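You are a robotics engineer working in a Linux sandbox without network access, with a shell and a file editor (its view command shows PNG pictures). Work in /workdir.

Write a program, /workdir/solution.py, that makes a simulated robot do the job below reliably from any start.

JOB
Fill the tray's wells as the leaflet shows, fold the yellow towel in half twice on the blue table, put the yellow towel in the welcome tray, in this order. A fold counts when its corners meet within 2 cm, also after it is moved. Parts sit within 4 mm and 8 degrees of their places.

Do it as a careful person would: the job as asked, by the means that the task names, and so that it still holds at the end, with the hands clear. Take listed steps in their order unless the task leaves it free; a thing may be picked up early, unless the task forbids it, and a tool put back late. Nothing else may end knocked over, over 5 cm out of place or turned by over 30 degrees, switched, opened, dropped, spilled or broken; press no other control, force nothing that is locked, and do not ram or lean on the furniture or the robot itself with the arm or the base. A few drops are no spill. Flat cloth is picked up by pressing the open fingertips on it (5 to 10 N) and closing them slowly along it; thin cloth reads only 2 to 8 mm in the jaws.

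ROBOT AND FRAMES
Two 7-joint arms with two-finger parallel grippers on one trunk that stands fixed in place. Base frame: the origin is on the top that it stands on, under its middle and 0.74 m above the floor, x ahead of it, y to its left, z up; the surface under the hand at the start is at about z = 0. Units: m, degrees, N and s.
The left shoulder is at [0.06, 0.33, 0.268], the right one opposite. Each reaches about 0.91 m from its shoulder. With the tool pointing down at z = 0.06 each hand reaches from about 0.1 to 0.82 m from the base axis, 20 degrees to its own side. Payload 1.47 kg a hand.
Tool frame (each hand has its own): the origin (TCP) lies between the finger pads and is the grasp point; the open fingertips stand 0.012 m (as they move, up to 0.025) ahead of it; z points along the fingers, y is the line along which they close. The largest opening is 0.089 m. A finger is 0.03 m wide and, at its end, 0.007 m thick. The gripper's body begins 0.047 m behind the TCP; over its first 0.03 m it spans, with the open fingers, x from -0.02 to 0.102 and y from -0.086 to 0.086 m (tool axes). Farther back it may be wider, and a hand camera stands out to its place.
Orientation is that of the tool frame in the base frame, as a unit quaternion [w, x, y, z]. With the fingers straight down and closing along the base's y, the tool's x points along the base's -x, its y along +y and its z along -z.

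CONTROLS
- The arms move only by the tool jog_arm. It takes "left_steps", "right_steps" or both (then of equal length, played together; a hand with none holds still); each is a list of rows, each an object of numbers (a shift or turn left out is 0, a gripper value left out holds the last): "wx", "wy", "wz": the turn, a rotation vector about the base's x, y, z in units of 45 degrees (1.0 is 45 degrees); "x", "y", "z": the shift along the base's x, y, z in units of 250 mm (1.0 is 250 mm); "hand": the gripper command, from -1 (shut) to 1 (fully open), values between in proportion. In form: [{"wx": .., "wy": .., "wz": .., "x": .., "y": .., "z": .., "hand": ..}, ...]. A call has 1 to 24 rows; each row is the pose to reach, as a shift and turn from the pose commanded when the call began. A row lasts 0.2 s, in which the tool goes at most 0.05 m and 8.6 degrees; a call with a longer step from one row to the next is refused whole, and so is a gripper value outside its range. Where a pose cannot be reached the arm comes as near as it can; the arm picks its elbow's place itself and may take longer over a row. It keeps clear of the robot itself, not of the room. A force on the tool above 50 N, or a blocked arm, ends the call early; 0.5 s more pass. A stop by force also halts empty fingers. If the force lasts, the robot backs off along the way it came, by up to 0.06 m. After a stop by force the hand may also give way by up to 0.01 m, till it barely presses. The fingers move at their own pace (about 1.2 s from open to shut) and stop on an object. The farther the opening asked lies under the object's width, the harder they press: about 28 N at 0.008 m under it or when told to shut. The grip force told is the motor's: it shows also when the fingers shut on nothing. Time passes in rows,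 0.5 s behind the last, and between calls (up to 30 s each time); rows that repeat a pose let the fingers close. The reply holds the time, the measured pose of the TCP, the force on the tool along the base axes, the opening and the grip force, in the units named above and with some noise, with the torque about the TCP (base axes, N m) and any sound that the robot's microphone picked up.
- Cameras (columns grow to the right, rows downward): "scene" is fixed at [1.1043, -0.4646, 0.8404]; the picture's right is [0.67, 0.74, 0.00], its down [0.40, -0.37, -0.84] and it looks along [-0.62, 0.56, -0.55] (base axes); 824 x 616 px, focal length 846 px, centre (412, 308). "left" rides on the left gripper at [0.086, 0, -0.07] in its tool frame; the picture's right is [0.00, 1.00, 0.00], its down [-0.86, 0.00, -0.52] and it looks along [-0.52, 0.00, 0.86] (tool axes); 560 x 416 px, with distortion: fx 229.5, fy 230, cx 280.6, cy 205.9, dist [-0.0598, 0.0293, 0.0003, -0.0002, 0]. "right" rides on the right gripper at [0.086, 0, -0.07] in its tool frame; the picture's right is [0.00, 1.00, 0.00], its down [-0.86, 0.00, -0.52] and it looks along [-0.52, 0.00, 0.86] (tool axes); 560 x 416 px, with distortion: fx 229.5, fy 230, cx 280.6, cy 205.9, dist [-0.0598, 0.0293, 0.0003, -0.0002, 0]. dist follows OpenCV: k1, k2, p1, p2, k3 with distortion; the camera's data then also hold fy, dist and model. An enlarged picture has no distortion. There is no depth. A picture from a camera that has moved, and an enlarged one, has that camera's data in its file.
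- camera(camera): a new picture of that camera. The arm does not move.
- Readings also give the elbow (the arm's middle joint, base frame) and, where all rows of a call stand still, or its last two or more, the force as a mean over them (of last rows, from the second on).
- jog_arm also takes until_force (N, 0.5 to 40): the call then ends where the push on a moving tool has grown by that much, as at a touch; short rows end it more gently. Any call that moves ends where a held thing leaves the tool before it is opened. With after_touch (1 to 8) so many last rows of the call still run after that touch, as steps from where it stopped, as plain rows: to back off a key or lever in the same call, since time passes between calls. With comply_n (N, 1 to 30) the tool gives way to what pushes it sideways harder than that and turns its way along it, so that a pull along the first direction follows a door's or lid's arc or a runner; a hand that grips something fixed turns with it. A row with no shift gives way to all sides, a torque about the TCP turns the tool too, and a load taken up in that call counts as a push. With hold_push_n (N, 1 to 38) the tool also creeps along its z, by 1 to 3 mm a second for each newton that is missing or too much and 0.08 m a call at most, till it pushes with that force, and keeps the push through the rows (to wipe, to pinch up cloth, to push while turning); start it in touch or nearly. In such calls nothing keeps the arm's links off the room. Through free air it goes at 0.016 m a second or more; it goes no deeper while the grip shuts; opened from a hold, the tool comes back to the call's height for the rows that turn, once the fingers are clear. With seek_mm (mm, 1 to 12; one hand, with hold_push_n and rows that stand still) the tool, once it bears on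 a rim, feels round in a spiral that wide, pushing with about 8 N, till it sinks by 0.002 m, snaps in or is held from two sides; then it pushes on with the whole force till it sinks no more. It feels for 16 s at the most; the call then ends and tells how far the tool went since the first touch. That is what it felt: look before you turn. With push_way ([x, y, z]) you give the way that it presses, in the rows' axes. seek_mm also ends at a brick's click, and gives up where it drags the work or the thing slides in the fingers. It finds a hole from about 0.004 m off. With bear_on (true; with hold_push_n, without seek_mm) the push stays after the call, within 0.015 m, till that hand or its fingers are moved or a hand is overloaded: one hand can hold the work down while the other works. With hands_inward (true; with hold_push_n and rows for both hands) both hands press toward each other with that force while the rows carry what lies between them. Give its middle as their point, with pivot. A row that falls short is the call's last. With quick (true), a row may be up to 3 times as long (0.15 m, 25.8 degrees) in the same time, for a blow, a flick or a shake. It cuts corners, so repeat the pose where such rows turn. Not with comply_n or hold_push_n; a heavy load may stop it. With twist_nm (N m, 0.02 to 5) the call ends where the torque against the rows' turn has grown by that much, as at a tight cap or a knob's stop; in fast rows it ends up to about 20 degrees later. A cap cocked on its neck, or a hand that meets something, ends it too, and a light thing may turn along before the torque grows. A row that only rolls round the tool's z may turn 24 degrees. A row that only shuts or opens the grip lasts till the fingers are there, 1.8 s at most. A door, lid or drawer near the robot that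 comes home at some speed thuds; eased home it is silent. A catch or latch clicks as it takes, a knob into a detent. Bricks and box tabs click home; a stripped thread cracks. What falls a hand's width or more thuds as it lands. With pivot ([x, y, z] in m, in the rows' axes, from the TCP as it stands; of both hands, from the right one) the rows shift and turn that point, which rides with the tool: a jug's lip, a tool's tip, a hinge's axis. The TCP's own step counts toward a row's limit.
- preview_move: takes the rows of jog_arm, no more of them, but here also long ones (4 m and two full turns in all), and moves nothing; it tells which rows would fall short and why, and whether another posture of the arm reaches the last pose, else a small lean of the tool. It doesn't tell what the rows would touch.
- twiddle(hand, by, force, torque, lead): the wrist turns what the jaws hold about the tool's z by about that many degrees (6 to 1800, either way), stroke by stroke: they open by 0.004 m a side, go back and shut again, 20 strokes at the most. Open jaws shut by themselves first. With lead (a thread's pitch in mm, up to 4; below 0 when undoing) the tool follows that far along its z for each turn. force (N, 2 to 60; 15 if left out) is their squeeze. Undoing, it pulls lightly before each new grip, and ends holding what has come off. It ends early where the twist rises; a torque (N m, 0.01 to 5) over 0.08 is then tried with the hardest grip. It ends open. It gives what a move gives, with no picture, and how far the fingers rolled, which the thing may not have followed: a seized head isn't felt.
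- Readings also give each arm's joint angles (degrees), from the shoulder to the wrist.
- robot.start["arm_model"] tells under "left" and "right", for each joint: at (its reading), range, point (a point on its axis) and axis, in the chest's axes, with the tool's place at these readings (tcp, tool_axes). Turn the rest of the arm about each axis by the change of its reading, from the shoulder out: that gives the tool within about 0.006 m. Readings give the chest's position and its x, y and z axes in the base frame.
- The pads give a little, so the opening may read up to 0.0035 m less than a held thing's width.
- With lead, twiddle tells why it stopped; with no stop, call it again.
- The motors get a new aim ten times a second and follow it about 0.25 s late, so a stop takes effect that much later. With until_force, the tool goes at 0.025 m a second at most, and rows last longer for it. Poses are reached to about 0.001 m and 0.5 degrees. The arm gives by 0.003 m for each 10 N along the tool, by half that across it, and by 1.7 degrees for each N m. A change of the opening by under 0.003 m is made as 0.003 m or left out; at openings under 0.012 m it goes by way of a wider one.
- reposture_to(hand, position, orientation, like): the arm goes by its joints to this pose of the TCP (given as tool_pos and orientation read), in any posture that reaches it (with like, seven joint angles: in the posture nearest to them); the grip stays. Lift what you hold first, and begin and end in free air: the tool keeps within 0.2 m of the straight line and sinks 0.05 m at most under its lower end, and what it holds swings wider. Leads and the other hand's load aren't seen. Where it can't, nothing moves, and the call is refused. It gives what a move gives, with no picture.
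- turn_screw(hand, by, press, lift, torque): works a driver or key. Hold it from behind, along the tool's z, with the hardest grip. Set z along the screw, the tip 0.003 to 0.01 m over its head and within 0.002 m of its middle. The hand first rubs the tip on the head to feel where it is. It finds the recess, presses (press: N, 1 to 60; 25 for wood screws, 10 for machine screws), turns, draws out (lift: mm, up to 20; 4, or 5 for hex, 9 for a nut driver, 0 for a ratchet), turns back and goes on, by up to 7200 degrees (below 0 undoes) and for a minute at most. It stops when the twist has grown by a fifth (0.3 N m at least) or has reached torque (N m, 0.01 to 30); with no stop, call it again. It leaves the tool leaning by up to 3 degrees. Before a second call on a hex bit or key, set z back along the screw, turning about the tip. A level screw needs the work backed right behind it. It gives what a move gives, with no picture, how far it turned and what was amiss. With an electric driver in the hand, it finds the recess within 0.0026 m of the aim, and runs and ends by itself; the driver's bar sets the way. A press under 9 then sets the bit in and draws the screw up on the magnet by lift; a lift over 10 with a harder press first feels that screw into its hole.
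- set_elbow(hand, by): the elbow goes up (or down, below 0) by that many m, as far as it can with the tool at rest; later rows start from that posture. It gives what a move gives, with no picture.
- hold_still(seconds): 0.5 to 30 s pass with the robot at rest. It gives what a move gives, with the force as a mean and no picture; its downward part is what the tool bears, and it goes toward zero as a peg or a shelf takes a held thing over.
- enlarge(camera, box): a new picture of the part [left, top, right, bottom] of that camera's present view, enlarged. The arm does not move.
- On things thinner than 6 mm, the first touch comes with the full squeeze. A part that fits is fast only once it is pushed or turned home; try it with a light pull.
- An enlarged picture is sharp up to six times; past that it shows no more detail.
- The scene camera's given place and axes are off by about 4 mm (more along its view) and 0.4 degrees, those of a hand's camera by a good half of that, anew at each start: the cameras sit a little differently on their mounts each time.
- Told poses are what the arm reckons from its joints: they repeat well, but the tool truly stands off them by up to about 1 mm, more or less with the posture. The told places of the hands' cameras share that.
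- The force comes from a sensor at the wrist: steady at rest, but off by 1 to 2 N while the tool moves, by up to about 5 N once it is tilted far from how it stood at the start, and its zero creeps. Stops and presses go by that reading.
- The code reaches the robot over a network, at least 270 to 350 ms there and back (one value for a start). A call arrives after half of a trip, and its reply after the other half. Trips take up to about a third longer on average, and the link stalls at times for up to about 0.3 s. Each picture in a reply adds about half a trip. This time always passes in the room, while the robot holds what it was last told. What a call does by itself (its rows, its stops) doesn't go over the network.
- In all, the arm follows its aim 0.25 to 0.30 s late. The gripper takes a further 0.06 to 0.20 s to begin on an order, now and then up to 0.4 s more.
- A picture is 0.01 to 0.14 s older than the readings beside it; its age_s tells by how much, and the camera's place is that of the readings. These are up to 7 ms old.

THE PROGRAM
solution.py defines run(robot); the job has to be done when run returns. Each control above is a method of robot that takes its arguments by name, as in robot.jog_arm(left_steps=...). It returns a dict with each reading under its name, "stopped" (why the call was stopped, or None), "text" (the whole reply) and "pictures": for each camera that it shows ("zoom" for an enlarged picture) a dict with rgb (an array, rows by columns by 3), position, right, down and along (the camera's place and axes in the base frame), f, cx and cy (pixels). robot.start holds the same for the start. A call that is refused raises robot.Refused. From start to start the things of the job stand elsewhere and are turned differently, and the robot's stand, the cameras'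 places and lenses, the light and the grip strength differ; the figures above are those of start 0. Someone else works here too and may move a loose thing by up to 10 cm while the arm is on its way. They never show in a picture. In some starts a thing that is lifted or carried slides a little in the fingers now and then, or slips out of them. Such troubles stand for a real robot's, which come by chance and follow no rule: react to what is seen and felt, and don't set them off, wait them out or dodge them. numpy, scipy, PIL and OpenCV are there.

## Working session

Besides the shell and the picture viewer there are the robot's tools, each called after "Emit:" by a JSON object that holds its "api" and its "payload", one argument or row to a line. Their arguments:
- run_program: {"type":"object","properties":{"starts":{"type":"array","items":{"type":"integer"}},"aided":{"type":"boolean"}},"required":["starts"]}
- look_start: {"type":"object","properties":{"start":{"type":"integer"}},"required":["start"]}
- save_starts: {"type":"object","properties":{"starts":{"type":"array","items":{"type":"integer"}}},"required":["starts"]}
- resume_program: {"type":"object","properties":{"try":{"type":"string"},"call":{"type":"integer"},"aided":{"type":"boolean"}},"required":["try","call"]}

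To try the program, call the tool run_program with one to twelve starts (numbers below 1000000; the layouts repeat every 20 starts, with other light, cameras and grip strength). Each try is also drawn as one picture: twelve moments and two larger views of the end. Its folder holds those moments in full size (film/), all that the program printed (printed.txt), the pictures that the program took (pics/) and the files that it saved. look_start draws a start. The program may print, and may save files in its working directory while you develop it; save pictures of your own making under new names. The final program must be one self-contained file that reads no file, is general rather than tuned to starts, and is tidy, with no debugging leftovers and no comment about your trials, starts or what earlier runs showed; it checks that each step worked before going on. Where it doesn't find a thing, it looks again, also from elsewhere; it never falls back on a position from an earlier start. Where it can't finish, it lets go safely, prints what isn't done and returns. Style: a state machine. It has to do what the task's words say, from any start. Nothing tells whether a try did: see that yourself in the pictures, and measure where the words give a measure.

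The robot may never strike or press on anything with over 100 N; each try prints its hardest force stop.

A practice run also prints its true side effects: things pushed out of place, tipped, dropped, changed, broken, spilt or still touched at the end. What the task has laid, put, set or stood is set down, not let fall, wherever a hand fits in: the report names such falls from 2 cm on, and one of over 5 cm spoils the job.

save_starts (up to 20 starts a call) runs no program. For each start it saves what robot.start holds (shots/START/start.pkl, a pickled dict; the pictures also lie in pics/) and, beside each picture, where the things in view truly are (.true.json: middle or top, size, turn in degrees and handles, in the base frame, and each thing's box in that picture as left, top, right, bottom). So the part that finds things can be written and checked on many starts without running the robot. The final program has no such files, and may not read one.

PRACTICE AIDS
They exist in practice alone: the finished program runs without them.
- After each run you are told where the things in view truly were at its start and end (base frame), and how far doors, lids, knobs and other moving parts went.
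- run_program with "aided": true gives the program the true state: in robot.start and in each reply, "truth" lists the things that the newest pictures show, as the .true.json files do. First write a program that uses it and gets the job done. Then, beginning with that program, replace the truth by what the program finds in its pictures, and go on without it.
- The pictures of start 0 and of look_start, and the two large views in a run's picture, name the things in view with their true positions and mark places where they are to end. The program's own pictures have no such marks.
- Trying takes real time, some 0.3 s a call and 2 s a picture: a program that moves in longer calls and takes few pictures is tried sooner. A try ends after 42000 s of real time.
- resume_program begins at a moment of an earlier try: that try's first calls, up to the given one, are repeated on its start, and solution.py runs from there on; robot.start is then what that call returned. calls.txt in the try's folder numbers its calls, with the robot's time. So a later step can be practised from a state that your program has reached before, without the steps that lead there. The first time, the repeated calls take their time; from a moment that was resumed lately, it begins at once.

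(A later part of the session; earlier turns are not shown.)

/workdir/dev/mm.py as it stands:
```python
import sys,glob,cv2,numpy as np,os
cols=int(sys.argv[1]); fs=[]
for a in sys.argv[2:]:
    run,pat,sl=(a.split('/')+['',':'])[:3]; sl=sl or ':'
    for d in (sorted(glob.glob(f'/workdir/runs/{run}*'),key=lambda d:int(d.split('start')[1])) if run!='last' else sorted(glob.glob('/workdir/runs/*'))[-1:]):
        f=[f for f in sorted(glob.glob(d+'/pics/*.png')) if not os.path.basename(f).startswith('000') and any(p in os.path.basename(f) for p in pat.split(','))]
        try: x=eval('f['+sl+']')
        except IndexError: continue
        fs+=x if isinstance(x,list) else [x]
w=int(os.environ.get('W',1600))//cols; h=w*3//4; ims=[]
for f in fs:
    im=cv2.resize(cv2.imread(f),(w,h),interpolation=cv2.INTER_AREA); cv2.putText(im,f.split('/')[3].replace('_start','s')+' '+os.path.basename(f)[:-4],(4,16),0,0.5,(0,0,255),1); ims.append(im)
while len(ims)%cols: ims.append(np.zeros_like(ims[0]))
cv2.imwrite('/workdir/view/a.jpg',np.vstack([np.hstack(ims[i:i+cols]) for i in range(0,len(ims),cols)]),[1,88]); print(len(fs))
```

Emit:
{"api": "run_program", "payload": {
  "starts": [0,2,3,4,5,6,7,8,9,10,12,13],
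  "aided": true
}}

```text
start 0: the program ran to its end; ended at 730 s after 385 calls; force stops 0; side effects: none; picture: runs/037_start0/film.png
truly, at the start (base frame, m): oak welcome tray middle [0.231, 0.631, 0.017], turned -168.0 degrees; blue tooth tumbler middle [0.416, -0.024, 0.043], turned -115.0 degrees; little shampoo bottle middle [0.173, -0.052, 0.039], turned -3.0 degrees; little gel bottle middle [0.103, 0.21, 0.043], turned -34.0 degrees; little lotion bottle middle [0.395, 0.061, 0.046], turned -12.0 degrees; wrapped rose soap middle [0.079, -0.085, 0.031], turned 41.0 degrees; yellow towel middle [0.315, 0.212, 0.023], its own corners [[0.236, 0.146, 0.009], [0.335, 0.295, 0.003], [0.315, 0.238, 0.07], [0.381, 0.068, 0.003]], 25% lying open; blue table top [0.17, 0.3, 0.0], turned 90.0 degrees; welcome tray top [0.194, 0.623, 0.006], turned -168.0 degrees
truly, at the end (base frame, m): oak welcome tray middle [0.231, 0.631, 0.017], turned -168.0 degrees; blue tooth tumbler middle [0.357, 0.54, 0.049], turned 29.0 degrees; little shampoo bottle middle [0.343, 0.605, 0.045], turned 168.0 degrees; little gel bottle middle [0.333, 0.658, 0.049], turned 133.0 degrees; little lotion bottle middle [0.321, 0.706, 0.052], turned 126.0 degrees; wrapped rose soap middle [0.31, 0.76, 0.037], turned -168.0 degrees; yellow towel middle [0.195, 0.613, 0.019], its own corners [[0.147, 0.487, 0.011], [0.172, 0.482, 0.013], [0.167, 0.484, 0.009], [0.146, 0.488, 0.018]], 26% lying open; blue table top [0.17, 0.3, 0.0], turned 90.0 degrees; welcome tray top [0.194, 0.623, 0.006], turned -168.0 degrees
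SEAT: reposture_to was refused: it found no way there; nothing moved
SEAT: reposture_to was refused: it found no way there; nothing moved
SEAT: reposture_to was refused: it found no way there; nothing moved
sur tak:tuml sea tak:shal sea tak:gell sea tak:lotl sea tak:soal sea rec set tak:soal sea rec set tak:soal sea rec set tak:soal sea che
171 VOWE o0.25 >SPRE
186 VOWE o0.60 >SPRE
202 VOWE o0.63 >SPRE
217 VOWE o0.61 >SPRE
232 VOWE o0.65 >SPRE
247 VOWE o0.60 >SPRE
262 VOWE o0.56 >DRAW
276 VOWE o0.66 >SPRE
291 VOWE o0.64 >SPRE
308 VOWE o0.77 >FIRS
strip: 0.513 by 0.158, fill 0.94
338 CSTR strip 467,-230,9 456,259,9 462,251,3 459,-249,5 >SECO
packet: 0.260 by 0.171, fill 0.90
358 CPAC SPREAD 19 0,0,3 -5,9,9 10,-3,13 3,-3,20 >STOW
packet: 0.250 by 0.229, fill 0.72
385 CSTO SPREAD 27 0,0,9 -20,3,11 5,-2,13 -21,4,18 >DONE
end DONE call 385 t 729 real 4056

start 2: the program ran to its end; ended at 689 s after 371 calls; force stops 0; side effects: none; picture: runs/037_start2/film.png
truly, at the start (base frame, m): oak welcome tray middle [0.279, 0.588, 0.017], turned 89.0 degrees; blue tooth tumbler middle [0.282, -0.175, 0.043], turned 56.0 degrees; little shampoo bottle middle [0.462, -0.267, 0.039], turned 36.0 degrees; little gel bottle middle [0.44, 0.154, 0.043], turned 27.0 degrees; little lotion bottle middle [0.186, -0.314, 0.046], turned 37.0 degrees; wrapped rose soap middle [0.377, -0.16, 0.031], turned 74.0 degrees; yellow towel middle [0.32, 0.12, 0.022], its own corners [[0.247, 0.049, 0.009], [0.325, 0.209, 0.003], [0.337, 0.138, 0.063], [0.415, -0.011, 0.003]], 26% lying open; blue table top [0.17, 0.2, 0.0], turned 90.0 degrees; welcome tray top [0.279, 0.626, 0.006], turned 89.0 degrees
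truly, at the end (base frame, m): oak welcome tray middle [0.279, 0.588, 0.017], turned 89.0 degrees; blue tooth tumbler middle [0.162, 0.486, 0.049], turned 127.0 degrees; little shampoo bottle middle [0.228, 0.484, 0.045], turned 128.0 degrees; little gel bottle middle [0.282, 0.483, 0.049], turned 45.0 degrees; little lotion bottle middle [0.333, 0.483, 0.052], turned 80.0 degrees; wrapped rose soap middle [0.387, 0.482, 0.037], turned 89.0 degrees; yellow towel middle [0.28, 0.627, 0.02], its own corners [[0.168, 0.7, 0.019], [0.162, 0.686, 0.009], [0.171, 0.693, 0.009], [0.167, 0.701, 0.025]], 25% lying open; blue table top [0.17, 0.2, 0.0], turned 90.0 degrees; welcome tray top [0.28, 0.626, 0.006], turned 89.0 degrees
SEAT: the left hand fell short of its aim
sur tak:tuml sea tak:shal sea rec set tak:shal sea tak:gell sea tak:lotl sea tak:soal sea che
141 VOWE o0.26 >SPRE
157 VOWE o0.46 >SPRE
172 VOWE o0.44 >SPRE
SPREAD: the towel has been moved
180 VOWE o0.44 >SPRE
196 VOWE o0.56 >SPRE
SPREAD: the left arm has no safe way there
202 VOWE o0.56 >SPRE
217 VOWE o0.40 >SPRE
232 VOWE o0.44 >DRAW
255 VOWE o0.46 >SPRE
270 VOWE o0.55 >SPRE
285 VOWE o0.67 >FIRS
strip: 0.509 by 0.163, fill 0.93
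315 CSTR strip 459,-230,9 443,261,8 448,253,3 459,-246,6 >SECO
packet: 0.258 by 0.170, fill 0.92
339 CPAC SPREAD 9 0,0,3 -5,8,8 -1,1,15 -8,3,23 >STOW
packet: 0.272 by 0.160, fill 0.93
371 CSTO SPREAD 16 0,0,9 9,7,9 6,14,19 5,15,25 >DONE
end DONE call 371 t 689 real 4054

start 3: the program ran to its end; ended at 709 s after 410 calls; force stops 0; side effects: none; picture: runs/037_start3/film.png
truly, at the start (base frame, m): oak welcome tray middle [0.278, 0.709, 0.017], turned 125.0 degrees; blue tooth tumbler middle [0.201, 0.076, 0.043], turned -2.0 degrees; little shampoo bottle middle [0.461, 0.031, 0.039], turned 49.0 degrees; little gel bottle middle [0.186, -0.256, 0.043], turned 174.0 degrees; little lotion bottle middle [0.175, -0.148, 0.046], turned -123.0 degrees; wrapped rose soap middle [0.432, -0.107, 0.031], turned 125.0 degrees; yellow towel middle [0.329, 0.279, 0.022], its own corners [[0.257, 0.205, 0.01], [0.336, 0.366, 0.003], [0.34, 0.299, 0.065], [0.427, 0.148, 0.003]], 25% lying open; welcome tray top [0.256, 0.74, 0.006], turned 125.0 degrees
truly, at the end (base frame, m): oak welcome tray middle [0.283, 0.714, 0.017], turned 124.0 degrees; blue tooth tumbler middle [0.243, 0.563, 0.049], turned 91.0 degrees; little shampoo bottle middle [0.301, 0.601, 0.045], turned 113.0 degrees; little gel bottle middle [0.344, 0.63, 0.049], turned -118.0 degrees; little lotion bottle middle [0.387, 0.659, 0.052], turned -11.0 degrees; wrapped rose soap middle [0.432, 0.688, 0.037], turned 124.0 degrees; yellow towel middle [0.329, 0.279, 0.022], its own corners [[0.257, 0.205, 0.01], [0.336, 0.366, 0.003], [0.34, 0.299, 0.065], [0.427, 0.148, 0.003]], 25% lying open; blue table top [0.17, 0.3, 0.0], turned 90.0 degrees; welcome tray top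 [0.262, 0.746, 0.006], turned 124.0 degrees; welcome tray leaflet middle [-0.063, 0.637, 0.133], turned 89.0 degrees
TAKE: the left arm has no safe way there
TAKE: the right arm has no safe way there
TAKE: the right arm has no safe way there
TAKE: the right arm has no safe way there
TAKE: the left arm has no safe way there
TAKE: the right arm has no safe way there
GIVEUP the tumbler was not found
sur tak:tuml sea tak:shal sea tak:gell rec tak:gelr rec tak:gelr rec tak:gelr rec tak:gell rec tak:gelr rec tak:lotl set tak:gell sea tak:lotl sea tak:soal sea tak:soal sea set tak:soal sea sea tak:soal sea che sea che sea
end SEARCH call 410 t 708 real 2002

start 4: the program ran to its end; ended at 442 s after 245 calls; force stops 0; side effects: none; picture: runs/037_start4/film.png
truly, at the start (base frame, m): oak welcome tray middle [0.273, 0.624, 0.017], turned -23.0 degrees; blue tooth tumbler middle [0.354, -0.119, 0.043], turned 166.0 degrees; little shampoo bottle middle [0.469, 0.168, 0.039], turned 167.0 degrees; little gel bottle middle [0.334, -0.006, 0.043], turned -125.0 degrees; little lotion bottle middle [0.443, -0.151, 0.046], turned 38.0 degrees; wrapped rose soap middle [0.193, 0.015, 0.031], turned -22.0 degrees; yellow towel middle [0.277, 0.201, 0.022], its own corners [[0.193, 0.143, 0.009], [0.295, 0.287, 0.003], [0.298, 0.216, 0.062], [0.348, 0.055, 0.003]], 25% lying open; blue table top [0.17, 0.3, 0.0], turned 90.0 degrees; welcome tray top [0.308, 0.608, 0.006], turned -23.0 degrees
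truly, at the end (base frame, m): oak welcome tray middle [0.273, 0.624, 0.017], turned -23.0 degrees; blue tooth tumbler middle [0.224, 0.771, 0.049], turned 103.0 degrees; little shampoo bottle middle [0.198, 0.709, 0.045], turned 76.0 degrees; little gel bottle middle [0.176, 0.661, 0.049], turned 165.0 degrees; little lotion bottle middle [0.156, 0.614, 0.052], turned -30.0 degrees; wrapped rose soap middle [0.134, 0.565, 0.037], turned -23.0 degrees; yellow towel middle [0.314, 0.607, 0.019], its own corners [[0.419, 0.689, 0.034], [0.41, 0.69, 0.009], [0.415, 0.7, 0.011], [0.422, 0.692, 0.015]], 26% lying open; blue table top [0.17, 0.3, 0.0], turned 90.0 degrees; welcome tray top [0.308, 0.608, 0.006], turned -23.0 degrees
sur tak:tuml sea tak:shal sea tak:gell sea tak:lotl sea tak:soal sea che
142 VOWE o0.25 >SPRE
158 VOWE o0.51 >SPRE
173 VOWE o0.72 >FIRS
strip: 0.509 by 0.162, fill 0.94
203 CSTR strip 430,-250,3 448,248,3 447,254,8 428,-236,9 >SECO
packet: 0.255 by 0.166, fill 0.92
222 CPAC SPREAD 9 0,0,3 0,5,8 5,4,14 0,-4,33 >STOW
packet: 0.247 by 0.162, fill 0.92
245 CSTO SPREAD 12 0,0,9 5,10,11 12,2,15 9,-1,34 >DONE
end DONE call 245 t 441 real 2195

start 5: the program ran to its end; ended at 331 s after 207 calls; force stops 0; side effects: none; picture: runs/037_start5/film.png
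truly, at the start (base frame, m): oak welcome tray middle [0.248, 0.593, 0.017], turned -104.0 degrees; blue tooth tumbler middle [0.211, -0.018, 0.043], turned -99.0 degrees; little shampoo bottle middle [0.409, 0.096, 0.039], turned -29.0 degrees; little gel bottle middle [0.424, 0.011, 0.043], turned -124.0 degrees; little lotion bottle middle [0.479, 0.168, 0.046], turned 62.0 degrees; wrapped rose soap middle [0.411, -0.125, 0.031], turned -126.0 degrees; yellow towel middle [0.298, 0.215, 0.022], its own corners [[0.217, 0.152, 0.008], [0.317, 0.3, 0.003], [0.284, 0.246, 0.063], [0.374, 0.067, 0.003]], 25% lying open; blue table top [0.17, 0.3, 0.0], turned 90.0 degrees; welcome tray top [0.239, 0.556, 0.006], turned -104.0 degrees
truly, at the end (base frame, m): oak welcome tray middle [0.248, 0.593, 0.017], turned -104.0 degrees; blue tooth tumbler middle [0.387, 0.665, 0.049], turned 130.0 degrees; little shampoo bottle middle [0.409, 0.096, 0.039], turned -29.0 degrees; little gel bottle middle [0.424, 0.011, 0.043], turned -124.0 degrees; little lotion bottle middle [0.479, 0.168, 0.046], turned 62.0 degrees; wrapped rose soap middle [0.411, -0.125, 0.031], turned -126.0 degrees; yellow towel middle [0.298, 0.215, 0.022], its own corners [[0.217, 0.152, 0.008], [0.317, 0.3, 0.003], [0.284, 0.246, 0.063], [0.374, 0.067, 0.003]], 25% lying open; welcome tray top [0.239, 0.556, 0.006], turned -104.0 degrees; welcome tray leaflet middle [-0.065, 0.691, 0.133], turned 91.0 degrees
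GIVEUP the tumbler could not be put into its well
sur tak:tuml sea sea tak:tuml sea tak:tuml sea sea sea sea sea tak:tuml
end CHOOSE call 207 t 330 real 869

start 6: the program ran to its end; ended at 1143 s after 1220 calls; force stops 0; side effects: none; picture: runs/037_start6/film.png
truly, at the start (base frame, m): oak welcome tray middle [0.242, 0.632, 0.017], turned 163.0 degrees; blue tooth tumbler middle [0.408, -0.069, 0.043], turned 44.0 degrees; little shampoo bottle middle [0.212, 0.071, 0.039], turned -161.0 degrees; little gel bottle middle [0.145, -0.098, 0.043], turned 16.0 degrees; little lotion bottle middle [0.351, 0.041, 0.046], turned 17.0 degrees; wrapped rose soap middle [0.185, -0.17, 0.031], turned 57.0 degrees; yellow towel middle [0.278, 0.205, 0.021], its own corners [[0.192, 0.151, 0.009], [0.3, 0.291, 0.003], [0.306, 0.214, 0.054], [0.347, 0.059, 0.003]], 26% lying open; welcome tray top [0.206, 0.644, 0.006], turned 163.0 degrees
truly, at the end (base frame, m): oak welcome tray middle [0.243, 0.633, 0.017], turned 163.0 degrees; blue tooth tumbler middle [0.308, 0.491, 0.049], turned 172.0 degrees; little shampoo bottle middle [0.327, 0.555, 0.045], turned -28.0 degrees; little gel bottle middle [0.344, 0.607, 0.049], turned 164.0 degrees; little lotion bottle middle [0.358, 0.655, 0.052], turned 139.0 degrees; wrapped rose soap middle [0.375, 0.707, 0.037], turned 163.0 degrees; yellow towel middle [0.4, 0.136, 0.014], its own corners [[0.487, 0.238, 0.027], [0.47, 0.252, 0.003], [0.465, 0.26, 0.009], [0.474, 0.248, 0.013]], 26% lying open; blue table top [0.17, 0.3, 0.0], turned 90.0 degrees; welcome tray top [0.206, 0.644, 0.006], turned 163.0 degrees
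 >STOW
packet: 0.260 by 0.165, fill 0.91
904 CPAC SPREAD 31 0,0,3 -5,8,9 4,-4,13 17,-14,27 >STOW
packet: 0.260 by 0.165, fill 0.91
916 CPAC SPREAD 31 0,0,3 -5,8,9 4,-4,13 17,-14,27 >STOW
packet: 0.260 by 0.165, fill 0.91
928 CPAC SPREAD 31 0,0,3 -5,8,9 4,-4,13 17,-14,27 >STOW
packet: 0.260 by 0.165, fill 0.91
940 CPAC SPREAD 31 0,0,3 -5,8,9 4,-4,13 17,-14,27 >STOW
packet: 0.260 by 0.165, fill 0.91
952 CPAC SPREAD 31 0,0,3 -5,8,9 4,-4,13 17,-14,27 >STOW
packet: 0.260 by 0.165, fill 0.91
964 CPAC SPREAD 31 0,0,3 -5,8,9 4,-4,13 17,-14,27 >STOW
packet: 0.261 by 0.164, fill 0.91
976 CPAC SPREAD 31 0,0,3 -5,8,9 4,-4,13 17,-14,27 >STOW
packet: 0.259 by 0.166, fill 0.91
988 CPAC SPREAD 31 0,0,3 -5,8,9 4,-4,13 17,-14,27 >STOW
packet: 0.260 by 0.165, fill 0.91
1000 CPAC SPREAD 31 0,0,3 -5,8,9 4,-4,13 17,-14,27 >STOW
packet: 0.260 by 0.165, fill 0.91
1012 CPAC SPREAD 31 0,0,3 -5,8,9 4,-4,13 17,-14,27 >STOW
packet: 0.260 by 0.165, fill 0.91
1024 CPAC SPREAD 31 0,0,3 -5,8,9 4,-4,13 17,-14,27 >STOW
packet: 0.260 by 0.166, fill 0.91
1036 CPAC SPREAD 31 0,0,3 -5,8,9 4,-4,13 17,-14,27 >STOW
packet: 0.259 by 0.165, fill 0.91
1048 CPAC SPREAD 31 0,0,3 -5,8,9 4,-4,13 17,-14,27 >STOW
packet: 0.260 by 0.164, fill 0.91
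1060 CPAC SPREAD 31 0,0,3 -5,8,9 4,-4,13 17,-14,27 >STOW
packet: 0.259 by 0.165, fill 0.91
1072 CPAC SPREAD 31 0,0,3 -5,8,9 4,-4,13 17,-14,27 >STOW
packet: 0.259 by 0.165, fill 0.91
1084 CPAC SPREAD 31 0,0,3 -5,8,9 4,-4,13 17,-14,27 >STOW
packet: 0.260 by 0.166, fill 0.91
1096 CPAC SPREAD 31 0,0,3 -5,8,9 4,-4,13 17,-14,27 >STOW
packet: 0.259 by 0.166, fill 0.91
1108 CPAC SPREAD 31 0,0,3 -5,8,9 4,-4,13 17,-14,27 >STOW
packet: 0.260 by 0.165, fill 0.91
1120 CPAC SPREAD 31 0,0,3 -5,8,9 4,-4,13 17,-14,27 >STOW
packet: 0.259 by 0.166, fill 0.91
1132 CPAC SPREAD 31 0,0,3 -5,8,9 4,-4,13 17,-14,27 >STOW
packet: 0.260 by 0.165, fill 0.91
1144 CPAC SPREAD 31 0,0,3 -5,8,9 4,-4,13 17,-14,27 >STOW
packet: 0.260 by 0.165, fill 0.91
1156 CPAC SPREAD 31 0,0,3 -5,8,9 4,-4,13 17,-14,27 >STOW
packet: 0.260 by 0.165, fill 0.91
1168 CPAC SPREAD 31 0,0,3 -5,8,9 4,-4,13 17,-14,27 >STOW
packet: 0.259 by 0.165, fill 0.91
1180 CPAC SPREAD 31 0,0,3 -5,8,9 4,-4,13 17,-14,27 >STOW
packet: 0.260 by 0.165, fill 0.91
1192 CPAC SPREAD 31 0,0,3 -5,8,9 4,-4,13 17,-14,27 >STOW
packet: 0.260 by 0.165, fill 0.91
1204 CPAC SPREAD 31 0,0,3 -5,8,9 4,-4,13 17,-14,27 >STOW
packet: 0.260 by 0.165, fill 0.91
1216 CPAC SPREAD 31 0,0,3 -5,8,9 4,-4,13 17,-14,27 >STOW
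end CHECK_PACKET call 1220 t 1142 real 3987

start 7: the program ran to its end; ended at 1142 s after 599 calls; force stops 0; side effects: none; picture: runs/037_start7/film.png
truly, at the start (base frame, m): oak welcome tray middle [0.259, 0.708, 0.017], turned -23.0 degrees; blue tooth tumbler middle [0.122, -0.016, 0.043], turned -131.0 degrees; little shampoo bottle middle [0.467, 0.087, 0.039], turned 137.0 degrees; little gel bottle middle [0.47, -0.152, 0.043], turned -100.0 degrees; little lotion bottle middle [0.299, 0.036, 0.046], turned -69.0 degrees; wrapped rose soap middle [0.261, -0.236, 0.031], turned -153.0 degrees; yellow towel middle [0.303, 0.252, 0.022], its own corners [[0.211, 0.206, 0.009], [0.332, 0.335, 0.003], [0.331, 0.266, 0.062], [0.358, 0.098, 0.003]], 26% lying open; blue table top [0.17, 0.3, 0.0], turned 90.0 degrees; welcome tray top [0.294, 0.693, 0.006], turned -23.0 degrees
truly, at the end (base frame, m): oak welcome tray middle [0.26, 0.71, 0.017], turned -23.0 degrees; blue tooth tumbler middle [0.209, 0.858, 0.049], turned 173.0 degrees; little shampoo bottle middle [0.183, 0.796, 0.045], turned -149.0 degrees; little gel bottle middle [0.162, 0.747, 0.049], turned -159.0 degrees; little lotion bottle middle [0.143, 0.699, 0.052], turned -135.0 degrees; wrapped rose soap middle [0.121, 0.65, 0.037], turned -23.0 degrees; yellow towel middle [0.301, 0.697, 0.02], its own corners [[0.418, 0.763, 0.032], [0.412, 0.762, 0.009], [0.414, 0.78, 0.012], [0.418, 0.766, 0.02]], 25% lying open; blue table top [0.17, 0.3, 0.0], turned 90.0 degrees; welcome tray top [0.295, 0.695, 0.006], turned -23.0 degrees; welcome tray leaflet middle [-0.066, 0.626, 0.133], turned 90.0 degrees
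SEAT: stopped in row 4 (left hand): the held thing left the tool
TAKE: stopped in row 8 (left hand): the held thing left the tool
SEAT: stopped (left hand): the held thing left the tool
sur tak:tuml sea tak:shal sea tak:gell sea tak:lotl sea tak:soal sea rec sea tak:soal rec sea tak:soal sea rec sea tak:soal set tak:soal sea che sea che sea sea tak:shal sea che
353 VOWE o0.26 >SPRE
368 VOWE o0.53 >SPRE
384 VOWE o0.60 >SPRE
399 VOWE o0.60 >SPRE
414 VOWE o0.57 >SPRE
430 VOWE o0.37 >SPRE
445 VOWE o0.49 >DRAW
459 VOWE o0.47 >SPRE
474 VOWE o0.62 >SPRE
490 VOWE o0.55 >SPRE
507 VOWE o0.79 >SPRE
522 VOWE o0.80 >FIRS
strip: 0.506 by 0.164, fill 0.93
552 CSTR strip 453,-250,3 458,249,3 458,253,9 452,-239,11 >SECO
packet: 0.259 by 0.175, fill 0.89
575 CPAC SPREAD 13 0,0,3 0,5,9 -3,0,15 -4,-7,31 >STOW
end CHECK_STOWED call 599 t 1140 real 5726

start 8: the program ran to its end; ended at 347 s after 200 calls; force stops 0; side effects: tray gel on the floor; picture: runs/037_start8/film.png
truly, at the start (base frame, m): oak welcome tray middle [0.257, 0.594, 0.017], turned 16.0 degrees; blue tooth tumbler middle [0.359, -0.006, 0.043], turned -116.0 degrees; little shampoo bottle middle [0.235, -0.139, 0.039], turned -123.0 degrees; little gel bottle middle [0.471, 0.075, 0.043], turned -102.0 degrees; little lotion bottle middle [0.066, 0.123, 0.046], turned 23.0 degrees; wrapped rose soap middle [0.377, -0.098, 0.031], turned -101.0 degrees; yellow towel middle [0.29, 0.237, 0.023], its own corners [[0.208, 0.178, 0.009], [0.306, 0.323, 0.003], [0.298, 0.262, 0.066], [0.364, 0.094, 0.003]], 26% lying open; blue table top [0.17, 0.3, 0.0], turned 90.0 degrees; welcome tray top [0.294, 0.604, 0.006], turned 16.0 degrees; welcome tray leaflet middle [-0.047, 0.688, 0.133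], turned 90.0 degrees
truly, at the end (base frame, m): oak welcome tray middle [0.257, 0.594, 0.017], turned 16.0 degrees; blue tooth tumbler middle [0.125, 0.677, 0.049], turned -142.0 degrees; little shampoo bottle middle [0.143, 0.613, 0.045], turned -121.0 degrees; little gel bottle middle [0.684, 0.187, -0.726], turned 17.0 degrees; little lotion bottle middle [0.066, 0.123, 0.046], turned 23.0 degrees; wrapped rose soap middle [0.377, -0.098, 0.031], turned -101.0 degrees; yellow towel middle [0.29, 0.237, 0.023], its own corners [[0.208, 0.178, 0.009], [0.306, 0.323, 0.003], [0.298, 0.262, 0.066], [0.364, 0.094, 0.003]], 26% lying open; blue table top [0.17, 0.3, 0.0], turned 90.0 degrees; welcome tray top [0.294, 0.604, 0.006], turned 16.0 degrees; welcome tray leaflet middle [-0.061, 0.69, 0.133], turned 91.0 degrees
TAKE: stopped in row 8 (left hand): the held thing left the tool
SET_DOWN: stopped in row 13 (left hand): the held thing left the tool
SEAT: stopped in row 5 (left hand): the held thing left the tool
GIVEUP the gel could not be put into its well
sur tak:tuml sea tak:shal sea tak:gell rec sea tak:gell set rec sea tak:gelr set tak:gell sea rec sea tak:gell sea sea tak:gell sea sea
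end CHOOSE call 200 t 346 real 874

start 9: the program ran to its end; ended at 840 s after 422 calls; force stops 0; side effects: none; picture: runs/037_start9/film.png
truly, at the start (base frame, m): oak welcome tray middle [0.269, 0.602, 0.017], turned 64.0 degrees; blue tooth tumbler middle [0.433, -0.142, 0.043], turned -74.0 degrees; little shampoo bottle middle [0.258, -0.081, 0.039], turned -115.0 degrees; little gel bottle middle [0.422, -0.034, 0.043], turned 27.0 degrees; little lotion bottle middle [0.129, -0.217, 0.046], turned 49.0 degrees; wrapped rose soap middle [0.22, -0.148, 0.031], turned -147.0 degrees; yellow towel middle [0.325, 0.119, 0.022], its own corners [[0.245, 0.054, 0.008], [0.335, 0.207, 0.003], [0.346, 0.136, 0.061], [0.407, -0.02, 0.003]], 26% lying open; blue table top [0.17, 0.2, 0.0], turned 90.0 degrees; welcome tray top [0.286, 0.636, 0.006], turned 64.0 degrees
truly, at the end (base frame, m): oak welcome tray middle [0.269, 0.603, 0.017], turned 63.0 degrees; blue tooth tumbler middle [0.119, 0.562, 0.049], turned -54.0 degrees; little shampoo bottle middle [0.179, 0.532, 0.045], turned -73.0 degrees; little gel bottle middle [0.227, 0.508, 0.049], turned 52.0 degrees; little lotion bottle middle [0.273, 0.485, 0.052], turned 31.0 degrees; wrapped rose soap middle [0.321, 0.46, 0.037], turned -117.0 degrees; yellow towel middle [0.214, 0.017, 0.011], its own corners [[0.216, -0.246, 0.033], [0.362, 0.17, 0.015], [0.248, 0.235, 0.01], [0.239, -0.145, 0.003]], 46% lying open; blue table top [0.17, 0.2, 0.0], turned 90.0 degrees; welcome tray top [0.286, 0.637, 0.006], turned 63.0 degrees
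TAKE: stopped in row 8 (left hand): the held thing left the tool
sur tak:tuml sea tak:shal sea tak:gell sea tak:lotl sea tak:soal rec sea tak:soal sea che sea che
179 VOWE o0.26 >SPRE
195 VOWE o0.54 >SPRE
210 VOWE o0.36 >SPRE
226 VOWE o0.25 >SPRE
242 VOWE strip 231,-134,7 152,70,42 158,87,69 211,-132,15 >SPRE
257 VOWE o0.21 >SPRE
272 VOWE strip 194,-143,3 181,55,26 182,76,44 210,-105,15 >DRAW
304 VOWE o0.48 >SPRE
319 VOWE o0.58 >SPRE
334 VOWE o0.45 >SPRE
349 VOWE o0.32 >SPRE
364 VOWE o0.28 >SPRE
379 VOWE o0.30 >SPRE
395 VOWE o0.30 >DRAW
410 VOWE o0.37 >SPRE
end VIEW_TOWEL call 422 t 839 real 5628

start 10: the program ran to its end; ended at 636 s after 348 calls; force stops 0; side effects: face towel is still touched; picture: runs/037_start10/film.png
truly, at the start (base frame, m): oak welcome tray middle [0.308, 0.49, 0.017], turned -172.0 degrees; blue tooth tumbler middle [0.097, -0.13, 0.043], turned 95.0 degrees; little shampoo bottle middle [0.194, -0.315, 0.039], turned 138.0 degrees; little gel bottle middle [0.225, 0.0, 0.043], turned 18.0 degrees; little lotion bottle middle [0.015, -0.127, 0.046], turned -110.0 degrees; wrapped rose soap middle [0.422, -0.265, 0.031], turned -115.0 degrees; yellow towel middle [0.331, 0.113, 0.022], its own corners [[0.246, 0.057, 0.009], [0.351, 0.199, 0.003], [0.34, 0.132, 0.067], [0.403, -0.032, 0.003]], 26% lying open; blue table top [0.17, 0.2, 0.0], turned 90.0 degrees; welcome tray top [0.271, 0.485, 0.006], turned -172.0 degrees
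truly, at the end (base frame, m): oak welcome tray middle [0.308, 0.49, 0.017], turned -172.0 degrees; blue tooth tumbler middle [0.428, 0.389, 0.049], turned -118.0 degrees; little shampoo bottle middle [0.418, 0.456, 0.045], turned -80.0 degrees; little gel bottle middle [0.411, 0.509, 0.049], turned -174.0 degrees; little lotion bottle middle [0.403, 0.559, 0.052], turned 18.0 degrees; wrapped rose soap middle [0.396, 0.612, 0.037], turned 7.0 degrees; yellow towel middle [0.363, -0.188, 0.307], its own corners [[0.42, -0.159, 0.411], [0.412, -0.149, 0.41], [0.401, -0.147, 0.384], [0.433, -0.188, 0.424]], 6% lying open; blue table top [0.17, 0.2, 0.0], turned 90.0 degrees; welcome tray top [0.271, 0.485, 0.006], turned -172.0 degrees
TAKE: the left arm has no safe way there
sur tak:tuml sea tak:shal sea tak:gell sea tak:lotl rec tak:lotl sea tak:soal sea che
123 VOWE o0.26 >SPRE
138 VOWE o0.50 >SPRE
154 VOWE o0.64 >SPRE
169 VOWE o0.67 >SPRE
184 VOWE o0.65 >SPRE
199 VOWE o0.62 >SPRE
214 VOWE o0.47 >DRAW
228 VOWE o0.68 >SPRE
243 VOWE o0.53 >SPRE
260 VOWE o0.68 >FIRS
strip: 0.513 by 0.159, fill 0.93
290 CSTR strip 454,-271,9 425,220,10 430,213,3 454,-285,4 >SECO
packet: 0.258 by 0.162, fill 0.93
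310 CPAC SPREAD 10 0,0,3 -1,8,9 -3,5,15 -8,6,23 >STOW
STOW: the tray was not seen under the towel
RECOVER: the left hand fell short of its aim
RECOVER: the left hand fell short of its aim
RECOVER: the left hand fell short of its aim
RECOVER: the left hand fell short of its aim
end RECOVER call 348 t 636 real 4065

start 12: the program ran to its end; ended at 588 s after 287 calls; force stops 0; side effects: none; picture: runs/037_start12/film.png
truly, at the start (base frame, m): oak welcome tray middle [0.236, 0.597, 0.017], turned -11.0 degrees; blue tooth tumbler middle [0.268, -0.116, 0.043], turned -103.0 degrees; little shampoo bottle middle [0.454, -0.154, 0.039], turned 117.0 degrees; little gel bottle middle [0.208, 0.112, 0.043], turned -108.0 degrees; little lotion bottle middle [0.226, -0.023, 0.046], turned 153.0 degrees; wrapped rose soap middle [0.3, -0.239, 0.031], turned -141.0 degrees; yellow towel middle [0.293, 0.185, 0.022], its own corners [[0.187, 0.163, 0.009], [0.324, 0.272, 0.003], [0.275, 0.224, 0.064], [0.39, 0.053, 0.007]], 25% lying open; welcome tray top [0.273, 0.59, 0.006], turned -11.0 degrees
truly, at the end (base frame, m): oak welcome tray middle [0.236, 0.597, 0.017], turned -11.0 degrees; blue tooth tumbler middle [0.157, 0.731, 0.049], turned -122.0 degrees; little shampoo bottle middle [0.144, 0.666, 0.045], turned 64.0 degrees; little gel bottle middle [0.133, 0.614, 0.049], turned -103.0 degrees; little lotion bottle middle [0.124, 0.563, 0.052], turned 102.0 degrees; wrapped rose soap middle [0.329, -0.03, 0.031], turned 157.0 degrees; yellow towel middle [0.293, 0.185, 0.021], its own corners [[0.189, 0.168, 0.006], [0.324, 0.272, 0.003], [0.275, 0.224, 0.064], [0.39, 0.053, 0.007]], 25% lying open; blue table top [0.17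, 0.3, 0.0], turned 90.0 degrees; welcome tray top [0.274, 0.59, 0.006], turned -11.0 degrees
SEAT: the left arm has no safe way there
SEAT: the left arm has no safe way there
SEAT: the left arm has no safe way there
SEAT: the left arm has no safe way there
SEAT: the left arm has no safe way there
SEAT: the left arm has no safe way there
GIVEUP the soap could not be put into its well
sur tak:tuml sea tak:shal sea tak:gell sea tak:lotl sea tak:soal sea rec set tak:soal sea rec set tak:soal sea rec set tak:soal sea rec sea tak:soal set tak:soal sea rec sea sea tak:soal set tak:soal sea rec sea sea tak:soal set
end CHOOSE call 287 t 588 real 1671

start 13: the program ran to its end; ended at 506 s after 274 calls; force stops 0; side effects: none; picture: runs/037_start13/film.png
truly, at the start (base frame, m): oak welcome tray middle [0.267, 0.703, 0.017], turned 8.0 degrees; blue tooth tumbler middle [0.44, -0.139, 0.043], turned -30.0 degrees; little shampoo bottle middle [0.325, -0.061, 0.039], turned 120.0 degrees; little gel bottle middle [0.428, 0.031, 0.043], turned 80.0 degrees; little lotion bottle middle [0.353, -0.204, 0.046], turned -16.0 degrees; wrapped rose soap middle [0.476, 0.057, 0.031], turned 74.0 degrees; yellow towel middle [0.368, 0.191, 0.023], its own corners [[0.289, 0.127, 0.009], [0.384, 0.276, 0.003], [0.38, 0.21, 0.065], [0.447, 0.05, 0.003]], 25% lying open; welcome tray top [0.305, 0.709, 0.006], turned 8.0 degrees
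truly, at the end (base frame, m): oak welcome tray middle [0.267, 0.703, 0.017], turned 8.0 degrees; blue tooth tumbler middle [0.148, 0.803, 0.049], turned -46.0 degrees; little shampoo bottle middle [0.157, 0.738, 0.045], turned 105.0 degrees; little gel bottle middle [0.165, 0.685, 0.049], turned 18.0 degrees; little lotion bottle middle [0.172, 0.633, 0.052], turned -36.0 degrees; wrapped rose soap middle [0.179, 0.579, 0.037], turned 9.0 degrees; yellow towel middle [0.304, 0.708, 0.02], its own corners [[0.364, 0.83, 0.028], [0.359, 0.822, 0.009], [0.35, 0.834, 0.013], [0.371, 0.828, 0.016]], 25% lying open; blue table top [0.17, 0.3, 0.0], turned 90.0 degrees; welcome tray top [0.305, 0.709, 0.006], turned 8.0 degrees
sur tak:tuml tak:tuml sea tak:tuml sea tak:shal sea tak:gell sea tak:lotl sea tak:soal sea che
133 VOWE o0.25 >SPRE
148 VOWE o0.52 >SPRE
164 VOWE o0.34 >SPRE
181 VOWE o0.45 >SPRE
196 VOWE o0.74 >FIRS
strip: 0.512 by 0.161, fill 0.93
226 CSTR strip 451,-253,4 461,247,3 457,253,9 451,-239,9 >SECO
packet: 0.257 by 0.170, fill 0.91
248 CPAC SPREAD 8 0,0,3 -3,7,8 3,1,12 -3,0,21 >STOW
packet: 0.258 by 0.167, fill 0.89
274 CSTO SPREAD 22 0,0,9 -9,12,13 12,6,16 5,8,28 >DONE
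end DONE call 274 t 506 real 2600
```

```bash
cd /workdir; dev/lg 037_start0 170 | grep -n -B6 -A3 REFUSED | head -50; echo; dev/lg 037_start12 170 | awk '/# SEAT/{n++} n==5' | head -20; echo; dev/lg 037_start5 150 | sed -n 8,40p
```

```text
87-92 t=170/476 {left1}  |l [0.0815, -0.0873, 0.124] o=0.0709 F=[0.0, -0.1, -0.1] e=0.07
88-93 t=174/483 {left2, 'until_force': 6}  |l [0.0808, -0.0874, 0.0553] o=0.0709 F=[-0.3, 0.1, 0.1] e=0.04
89-94 t=176/488 {left1}  |l [0.0809, -0.0873, 0.0555] o=0.0493 F=[-0.1, 0.1, 0.5] e=0.04
90-95 t=179/495 {left8}  |l [0.0804, -0.0873, 0.1704] o=0.0493 F=[0.1, 0.1, -0.7] e=0.08
91-# SEAT 95
92-96 t=182/506 {left11}  |l [0.4589, 0.1439, 0.2597] o=0.0493 F=[0.1, -0.2, -0.6] e=0.10
93:97 reposture_to {'hand': 'left'} REFUSED it found no way there; nothing moved
94-# RECOVER 97
95-98 t=184/511 hold_still {'seconds': 0.5} 
96-99 t=185/514 {left1}  |l [0.4587, 0.1435, 0.2595] o=0.0493 F=[0.0, 0.1, -0.6] e=0.10
--
108-110 t=202/555 {left1}  |l [0.33, -0.0094, 0.1248] o=0.0698 F=[0.0, -0.2, 0.1] e=0.09
109-111 t=205/562 {left2, 'until_force': 6}  |l [0.3302, -0.0107, 0.055] o=0.0698 F=[0.0, -0.3, 0.2] e=0.07
110-112 t=208/567 {left1}  |l [0.3302, -0.0104, 0.0551] o=0.0493 F=[-0.3, 0.2, 0.3] e=0.07
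111-113 t=210/574 {left9}  |l [0.3304, -0.0099, 0.1693] o=0.0493 F=[0.2, 0.0, -0.9] e=0.10
112-# SEAT 113
113-114 t=213/580 {left5}  |l [0.459, 0.1445, 0.2603] o=0.0493 F=[0.4, 0.7, -0.5] e=0.11
114:115 reposture_to {'hand': 'left'} REFUSED it found no way there; nothing moved
115-# RECOVER 115
116-116 t=214/584 hold_still {'seconds': 0.5} 
117-117 t=216/587 {left1}  |l [0.4585, 0.1441, 0.26] o=0.0493 F=[-0.2, 0.0, -0.7] e=0.11
--
129-128 t=231/625 {left1}  |l [0.331, -0.0103, 0.1243] o=0.0706 F=[-0.2, -0.1, -0.1] e=0.08
130-129 t=234/632 {left2, 'until_force': 6}  |l [0.3301, -0.0113, 0.0554] o=0.0706 F=[0.0, -0.3, 0.1] e=0.06
131-130 t=237/637 {left1}  |l [0.3302, -0.0113, 0.0557] o=0.049 F=[-0.1, -0.3, 0.3] e=0.07
132-131 t=240/647 {left8}  |l [0.3306, -0.0104, 0.1689] o=0.049 F=[-0.2, -0.3, -0.5] e=0.11
133-# SEAT 131
134-132 t=242/654 {left5}  |l [0.4585, 0.1449, 0.2601] o=0.049 F=[-0.1, -0.4, -0.5] e=0.12
135:133 reposture_to {'hand': 'left'} REFUSED it found no way there; nothing moved
136-# RECOVER 133
137-134 t=244/659 hold_still {'seconds': 0.5} 
138-135 t=245/661 {left1}  |l [0.4581, 0.1442, 0.2598] o=0.049 F=[0.0, -0.2, -0.4] e=0.12

# SEAT 108
109 t=211/584 {left10}  |l [0.458, 0.1442, 0.261] o=0.0488 F=[-0.2, -0.3, -0.6] e=0.02
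110 t=215/597 reposture_to {'hand': 'left'}  |l [0.3706, 0.6413, 0.2601] o=0.0488 F=[0.0, -0.5, -1.2] e=0.24
111 t=215/598 preview_move {left12}  left hand would fall short: row 12 (row 12: the arm would meet the robot's body; short by 0.01 m and 0.0 degrees; another posture of 
# RECOVER 111
112 t=217/601 hold_still {'seconds': 0.5} 
113 t=218/605 {left1}  |l [0.3707, 0.6412, 0.2599] o=0.0488 F=[0.0, -0.5, -1.1] e=0.24
# SET_DOWN 113
114 t=222/618 reposture_to {'hand': 'left'}  |l [0.4586, 0.1443, 0.2593] o=0.0488 F=[-0.2, -0.5, -0.6] e=0.02
115 t=222/619 preview_move {left10}  every row is in reach
116 t=225/625 {left7}  |l [0.3295, -0.0299, 0.1699] o=0.0488 F=[0.1, -0.6, -0.8] e=0.04
118 t=228/634 {left5}  |l [0.3304, -0.0302, 0.0798] o=0.0488 F=[0.0, -0.6, -0.7] e=0.13
119 t=230/639 {left1, 'until_force': 3}  |l [0.3299, -0.0308, 0.0547] o=0.0488 F=[-0.3, -0.5, -0.4] e=0.15 STOP 1 left: 
120 t=231/644 {left1}  |l [0.3299, -0.0308, 0.0547] o=0.0699 F=[-0.2, -0.7, -0.4] e=0.15
121 t=233/647 {left4}  |l [0.3302, -0.0304, 0.1425] o=0.0699 F=[-0.4, -0.5, -0.3] e=0.07
# CHOOSE 121
# TAKE 121
122 t=233/649 preview_move {left24}  every row is in reach
123 t=239/659 {left24}  |l [0.3295, -0.0308, 0.1429] o=0.0699 F=[0.4, 0.3, -0.2] e=0.17
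124 t=240/661 {left1}  |l [0.33, -0.0302, 0.1432] o=0.0699 F=[0.5, 0.4, -0.4] e=0.17

7 t=9/35 {right4}  |r [0.4594, -0.1441, 0.26] o=0.0888 F=[-0.1, 0.0, 0.5] e=0.07
8 t=14/48 reposture_to {'hand': 'right'}  |r [0.4592, -0.1445, 0.3198] o=0.0888 F=[-0.1, 0.0, -0.1] e=0.13
9 t=14/49 preview_move {right2}  every row is in reach
10 t=15/53 {left2, right2}  |l [0.43, 0.5797, 0.3205] o=0.0888 F=[0.0, -0.1, -0.4] e=0.08 |r [0.4298, -0.1198, 0.3203] o=0.0888 F=[0.1, 0.3, 0.3] e=0.
13 t=15/58 preview_move {left9}  every row is in reach
14 t=15/59 preview_move {right13}  every row is in reach
15 t=21/69 {left12, right12}  |l [0.4293, 0.2202, 0.3196] o=0.0888 F=[0.0, 0.2, -0.2] e=0.07 |r [0.3308, -0.6196, 0.3201] o=0.0888 F=[-0.1, 0.0, 0.1] 
# CHOOSE 16
# TAKE 16
17 t=26/85 reposture_to {'hand': 'left'}  |l [0.4589, 0.1437, 0.2593] o=0.0888 F=[-0.1, -0.2, 0.0] e=0.08
18 t=26/87 preview_move {left14}  every row is in reach
19 t=29/93 {left9}  |l [0.2112, -0.0157, 0.14] o=0.0781 F=[-0.3, 0.0, -0.3] e=0.04
21 t=31/99 {left1}  |l [0.211, -0.0184, 0.1262] o=0.0781 F=[0.1, -0.1, 0.1] e=0.05
22 t=34/106 {left2, 'until_force': 6}  |l [0.2102, -0.0189, 0.0616] o=0.0781 F=[-0.2, 0.0, 0.2] e=0.09
23 t=36/112 {left1}  |l [0.2103, -0.019, 0.0616] o=0.054 F=[-0.1, -0.2, 0.3] e=0.09
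24 t=39/122 {left8}  |l [0.2105, -0.0178, 0.1775] o=0.054 F=[0.3, -0.1, -0.9] e=0.03
# SEAT 24
25 t=39/126 preview_move {left24}  left hand would fall short: row 17, 18, 19, 20, 21, 22, 23, 24 (row 17: joint 2, 7 at its end (1 is at the shoulder
26 t=39/131 preview_move {left24}  left hand would fall short: row 17, 18, 19, 20, 21, 22, 23, 24 (row 17: joint 7 at its end (1 is at the shoulder); 
27 t=42/145 {left7}  |l [0.4587, 0.1426, 0.2603] o=0.054 F=[-0.3, -0.2, -0.9] e=0.08
28 t=46/161 reposture_to {'hand': 'left'}  |l [0.3714, 0.6404, 0.2605] o=0.0544 F=[-0.2, -0.4, -1.1] e=0.08
29 t=46/162 preview_move {left6}  every row is in reach
30 t=48/168 {left3}  |l [0.3874, 0.6662, 0.1819] o=0.0544 F=[0.1, 0.0, -1.0] e=0.10
32 t=51/178 {left3}  |l [0.3853, 0.6664, 0.1139] o=0.0544 F=[-0.4, -0.1, -1.0] e=0.12
34 t=52/185 {left1}  |l [0.3866, 0.6647, 0.1094] o=0.0544 F=[0.1, -0.2, -1.0] e=0.12
35 t=55/196 {left2, 'until_force': 3}  |l [0.3864, 0.6651, 0.0748] o=0.0544 F=[-0.1, -0.5, 0.7] e=0.13 STOP 2 left: 
36 t=56/200 {left1}  |l [0.3864, 0.6652, 0.0748] o=0.0677 F=[0.0, -0.2, 0.0] e=0.13
37 t=58/203 {left3}  |l [0.3866, 0.6655, 0.1407] o=0.0677 F=[0.0, -0.2, -0.3] e=0.11
39 t=58/210 preview_move {left14}  every row is in reach
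40 t=62/219 {left13}  |l [0.2723, 0.6947, 0.2295] o=0.0677 F=[-0.2, 0.6, 0.3] e=0.06
42 t=62/223 preview_move {left8}  every row is in reach
43 t=66/228 {left7}  |l [0.2728, 0.6943, 0.2303] o=0.0677 F=[0.0, -0.3, -0.2] e=0.07
# CHOOSE 44
```

```bash
cd /workdir; W=1680 python3 dev/mm.py 4 037_start5/left,right/6:18
```

```text
12
```

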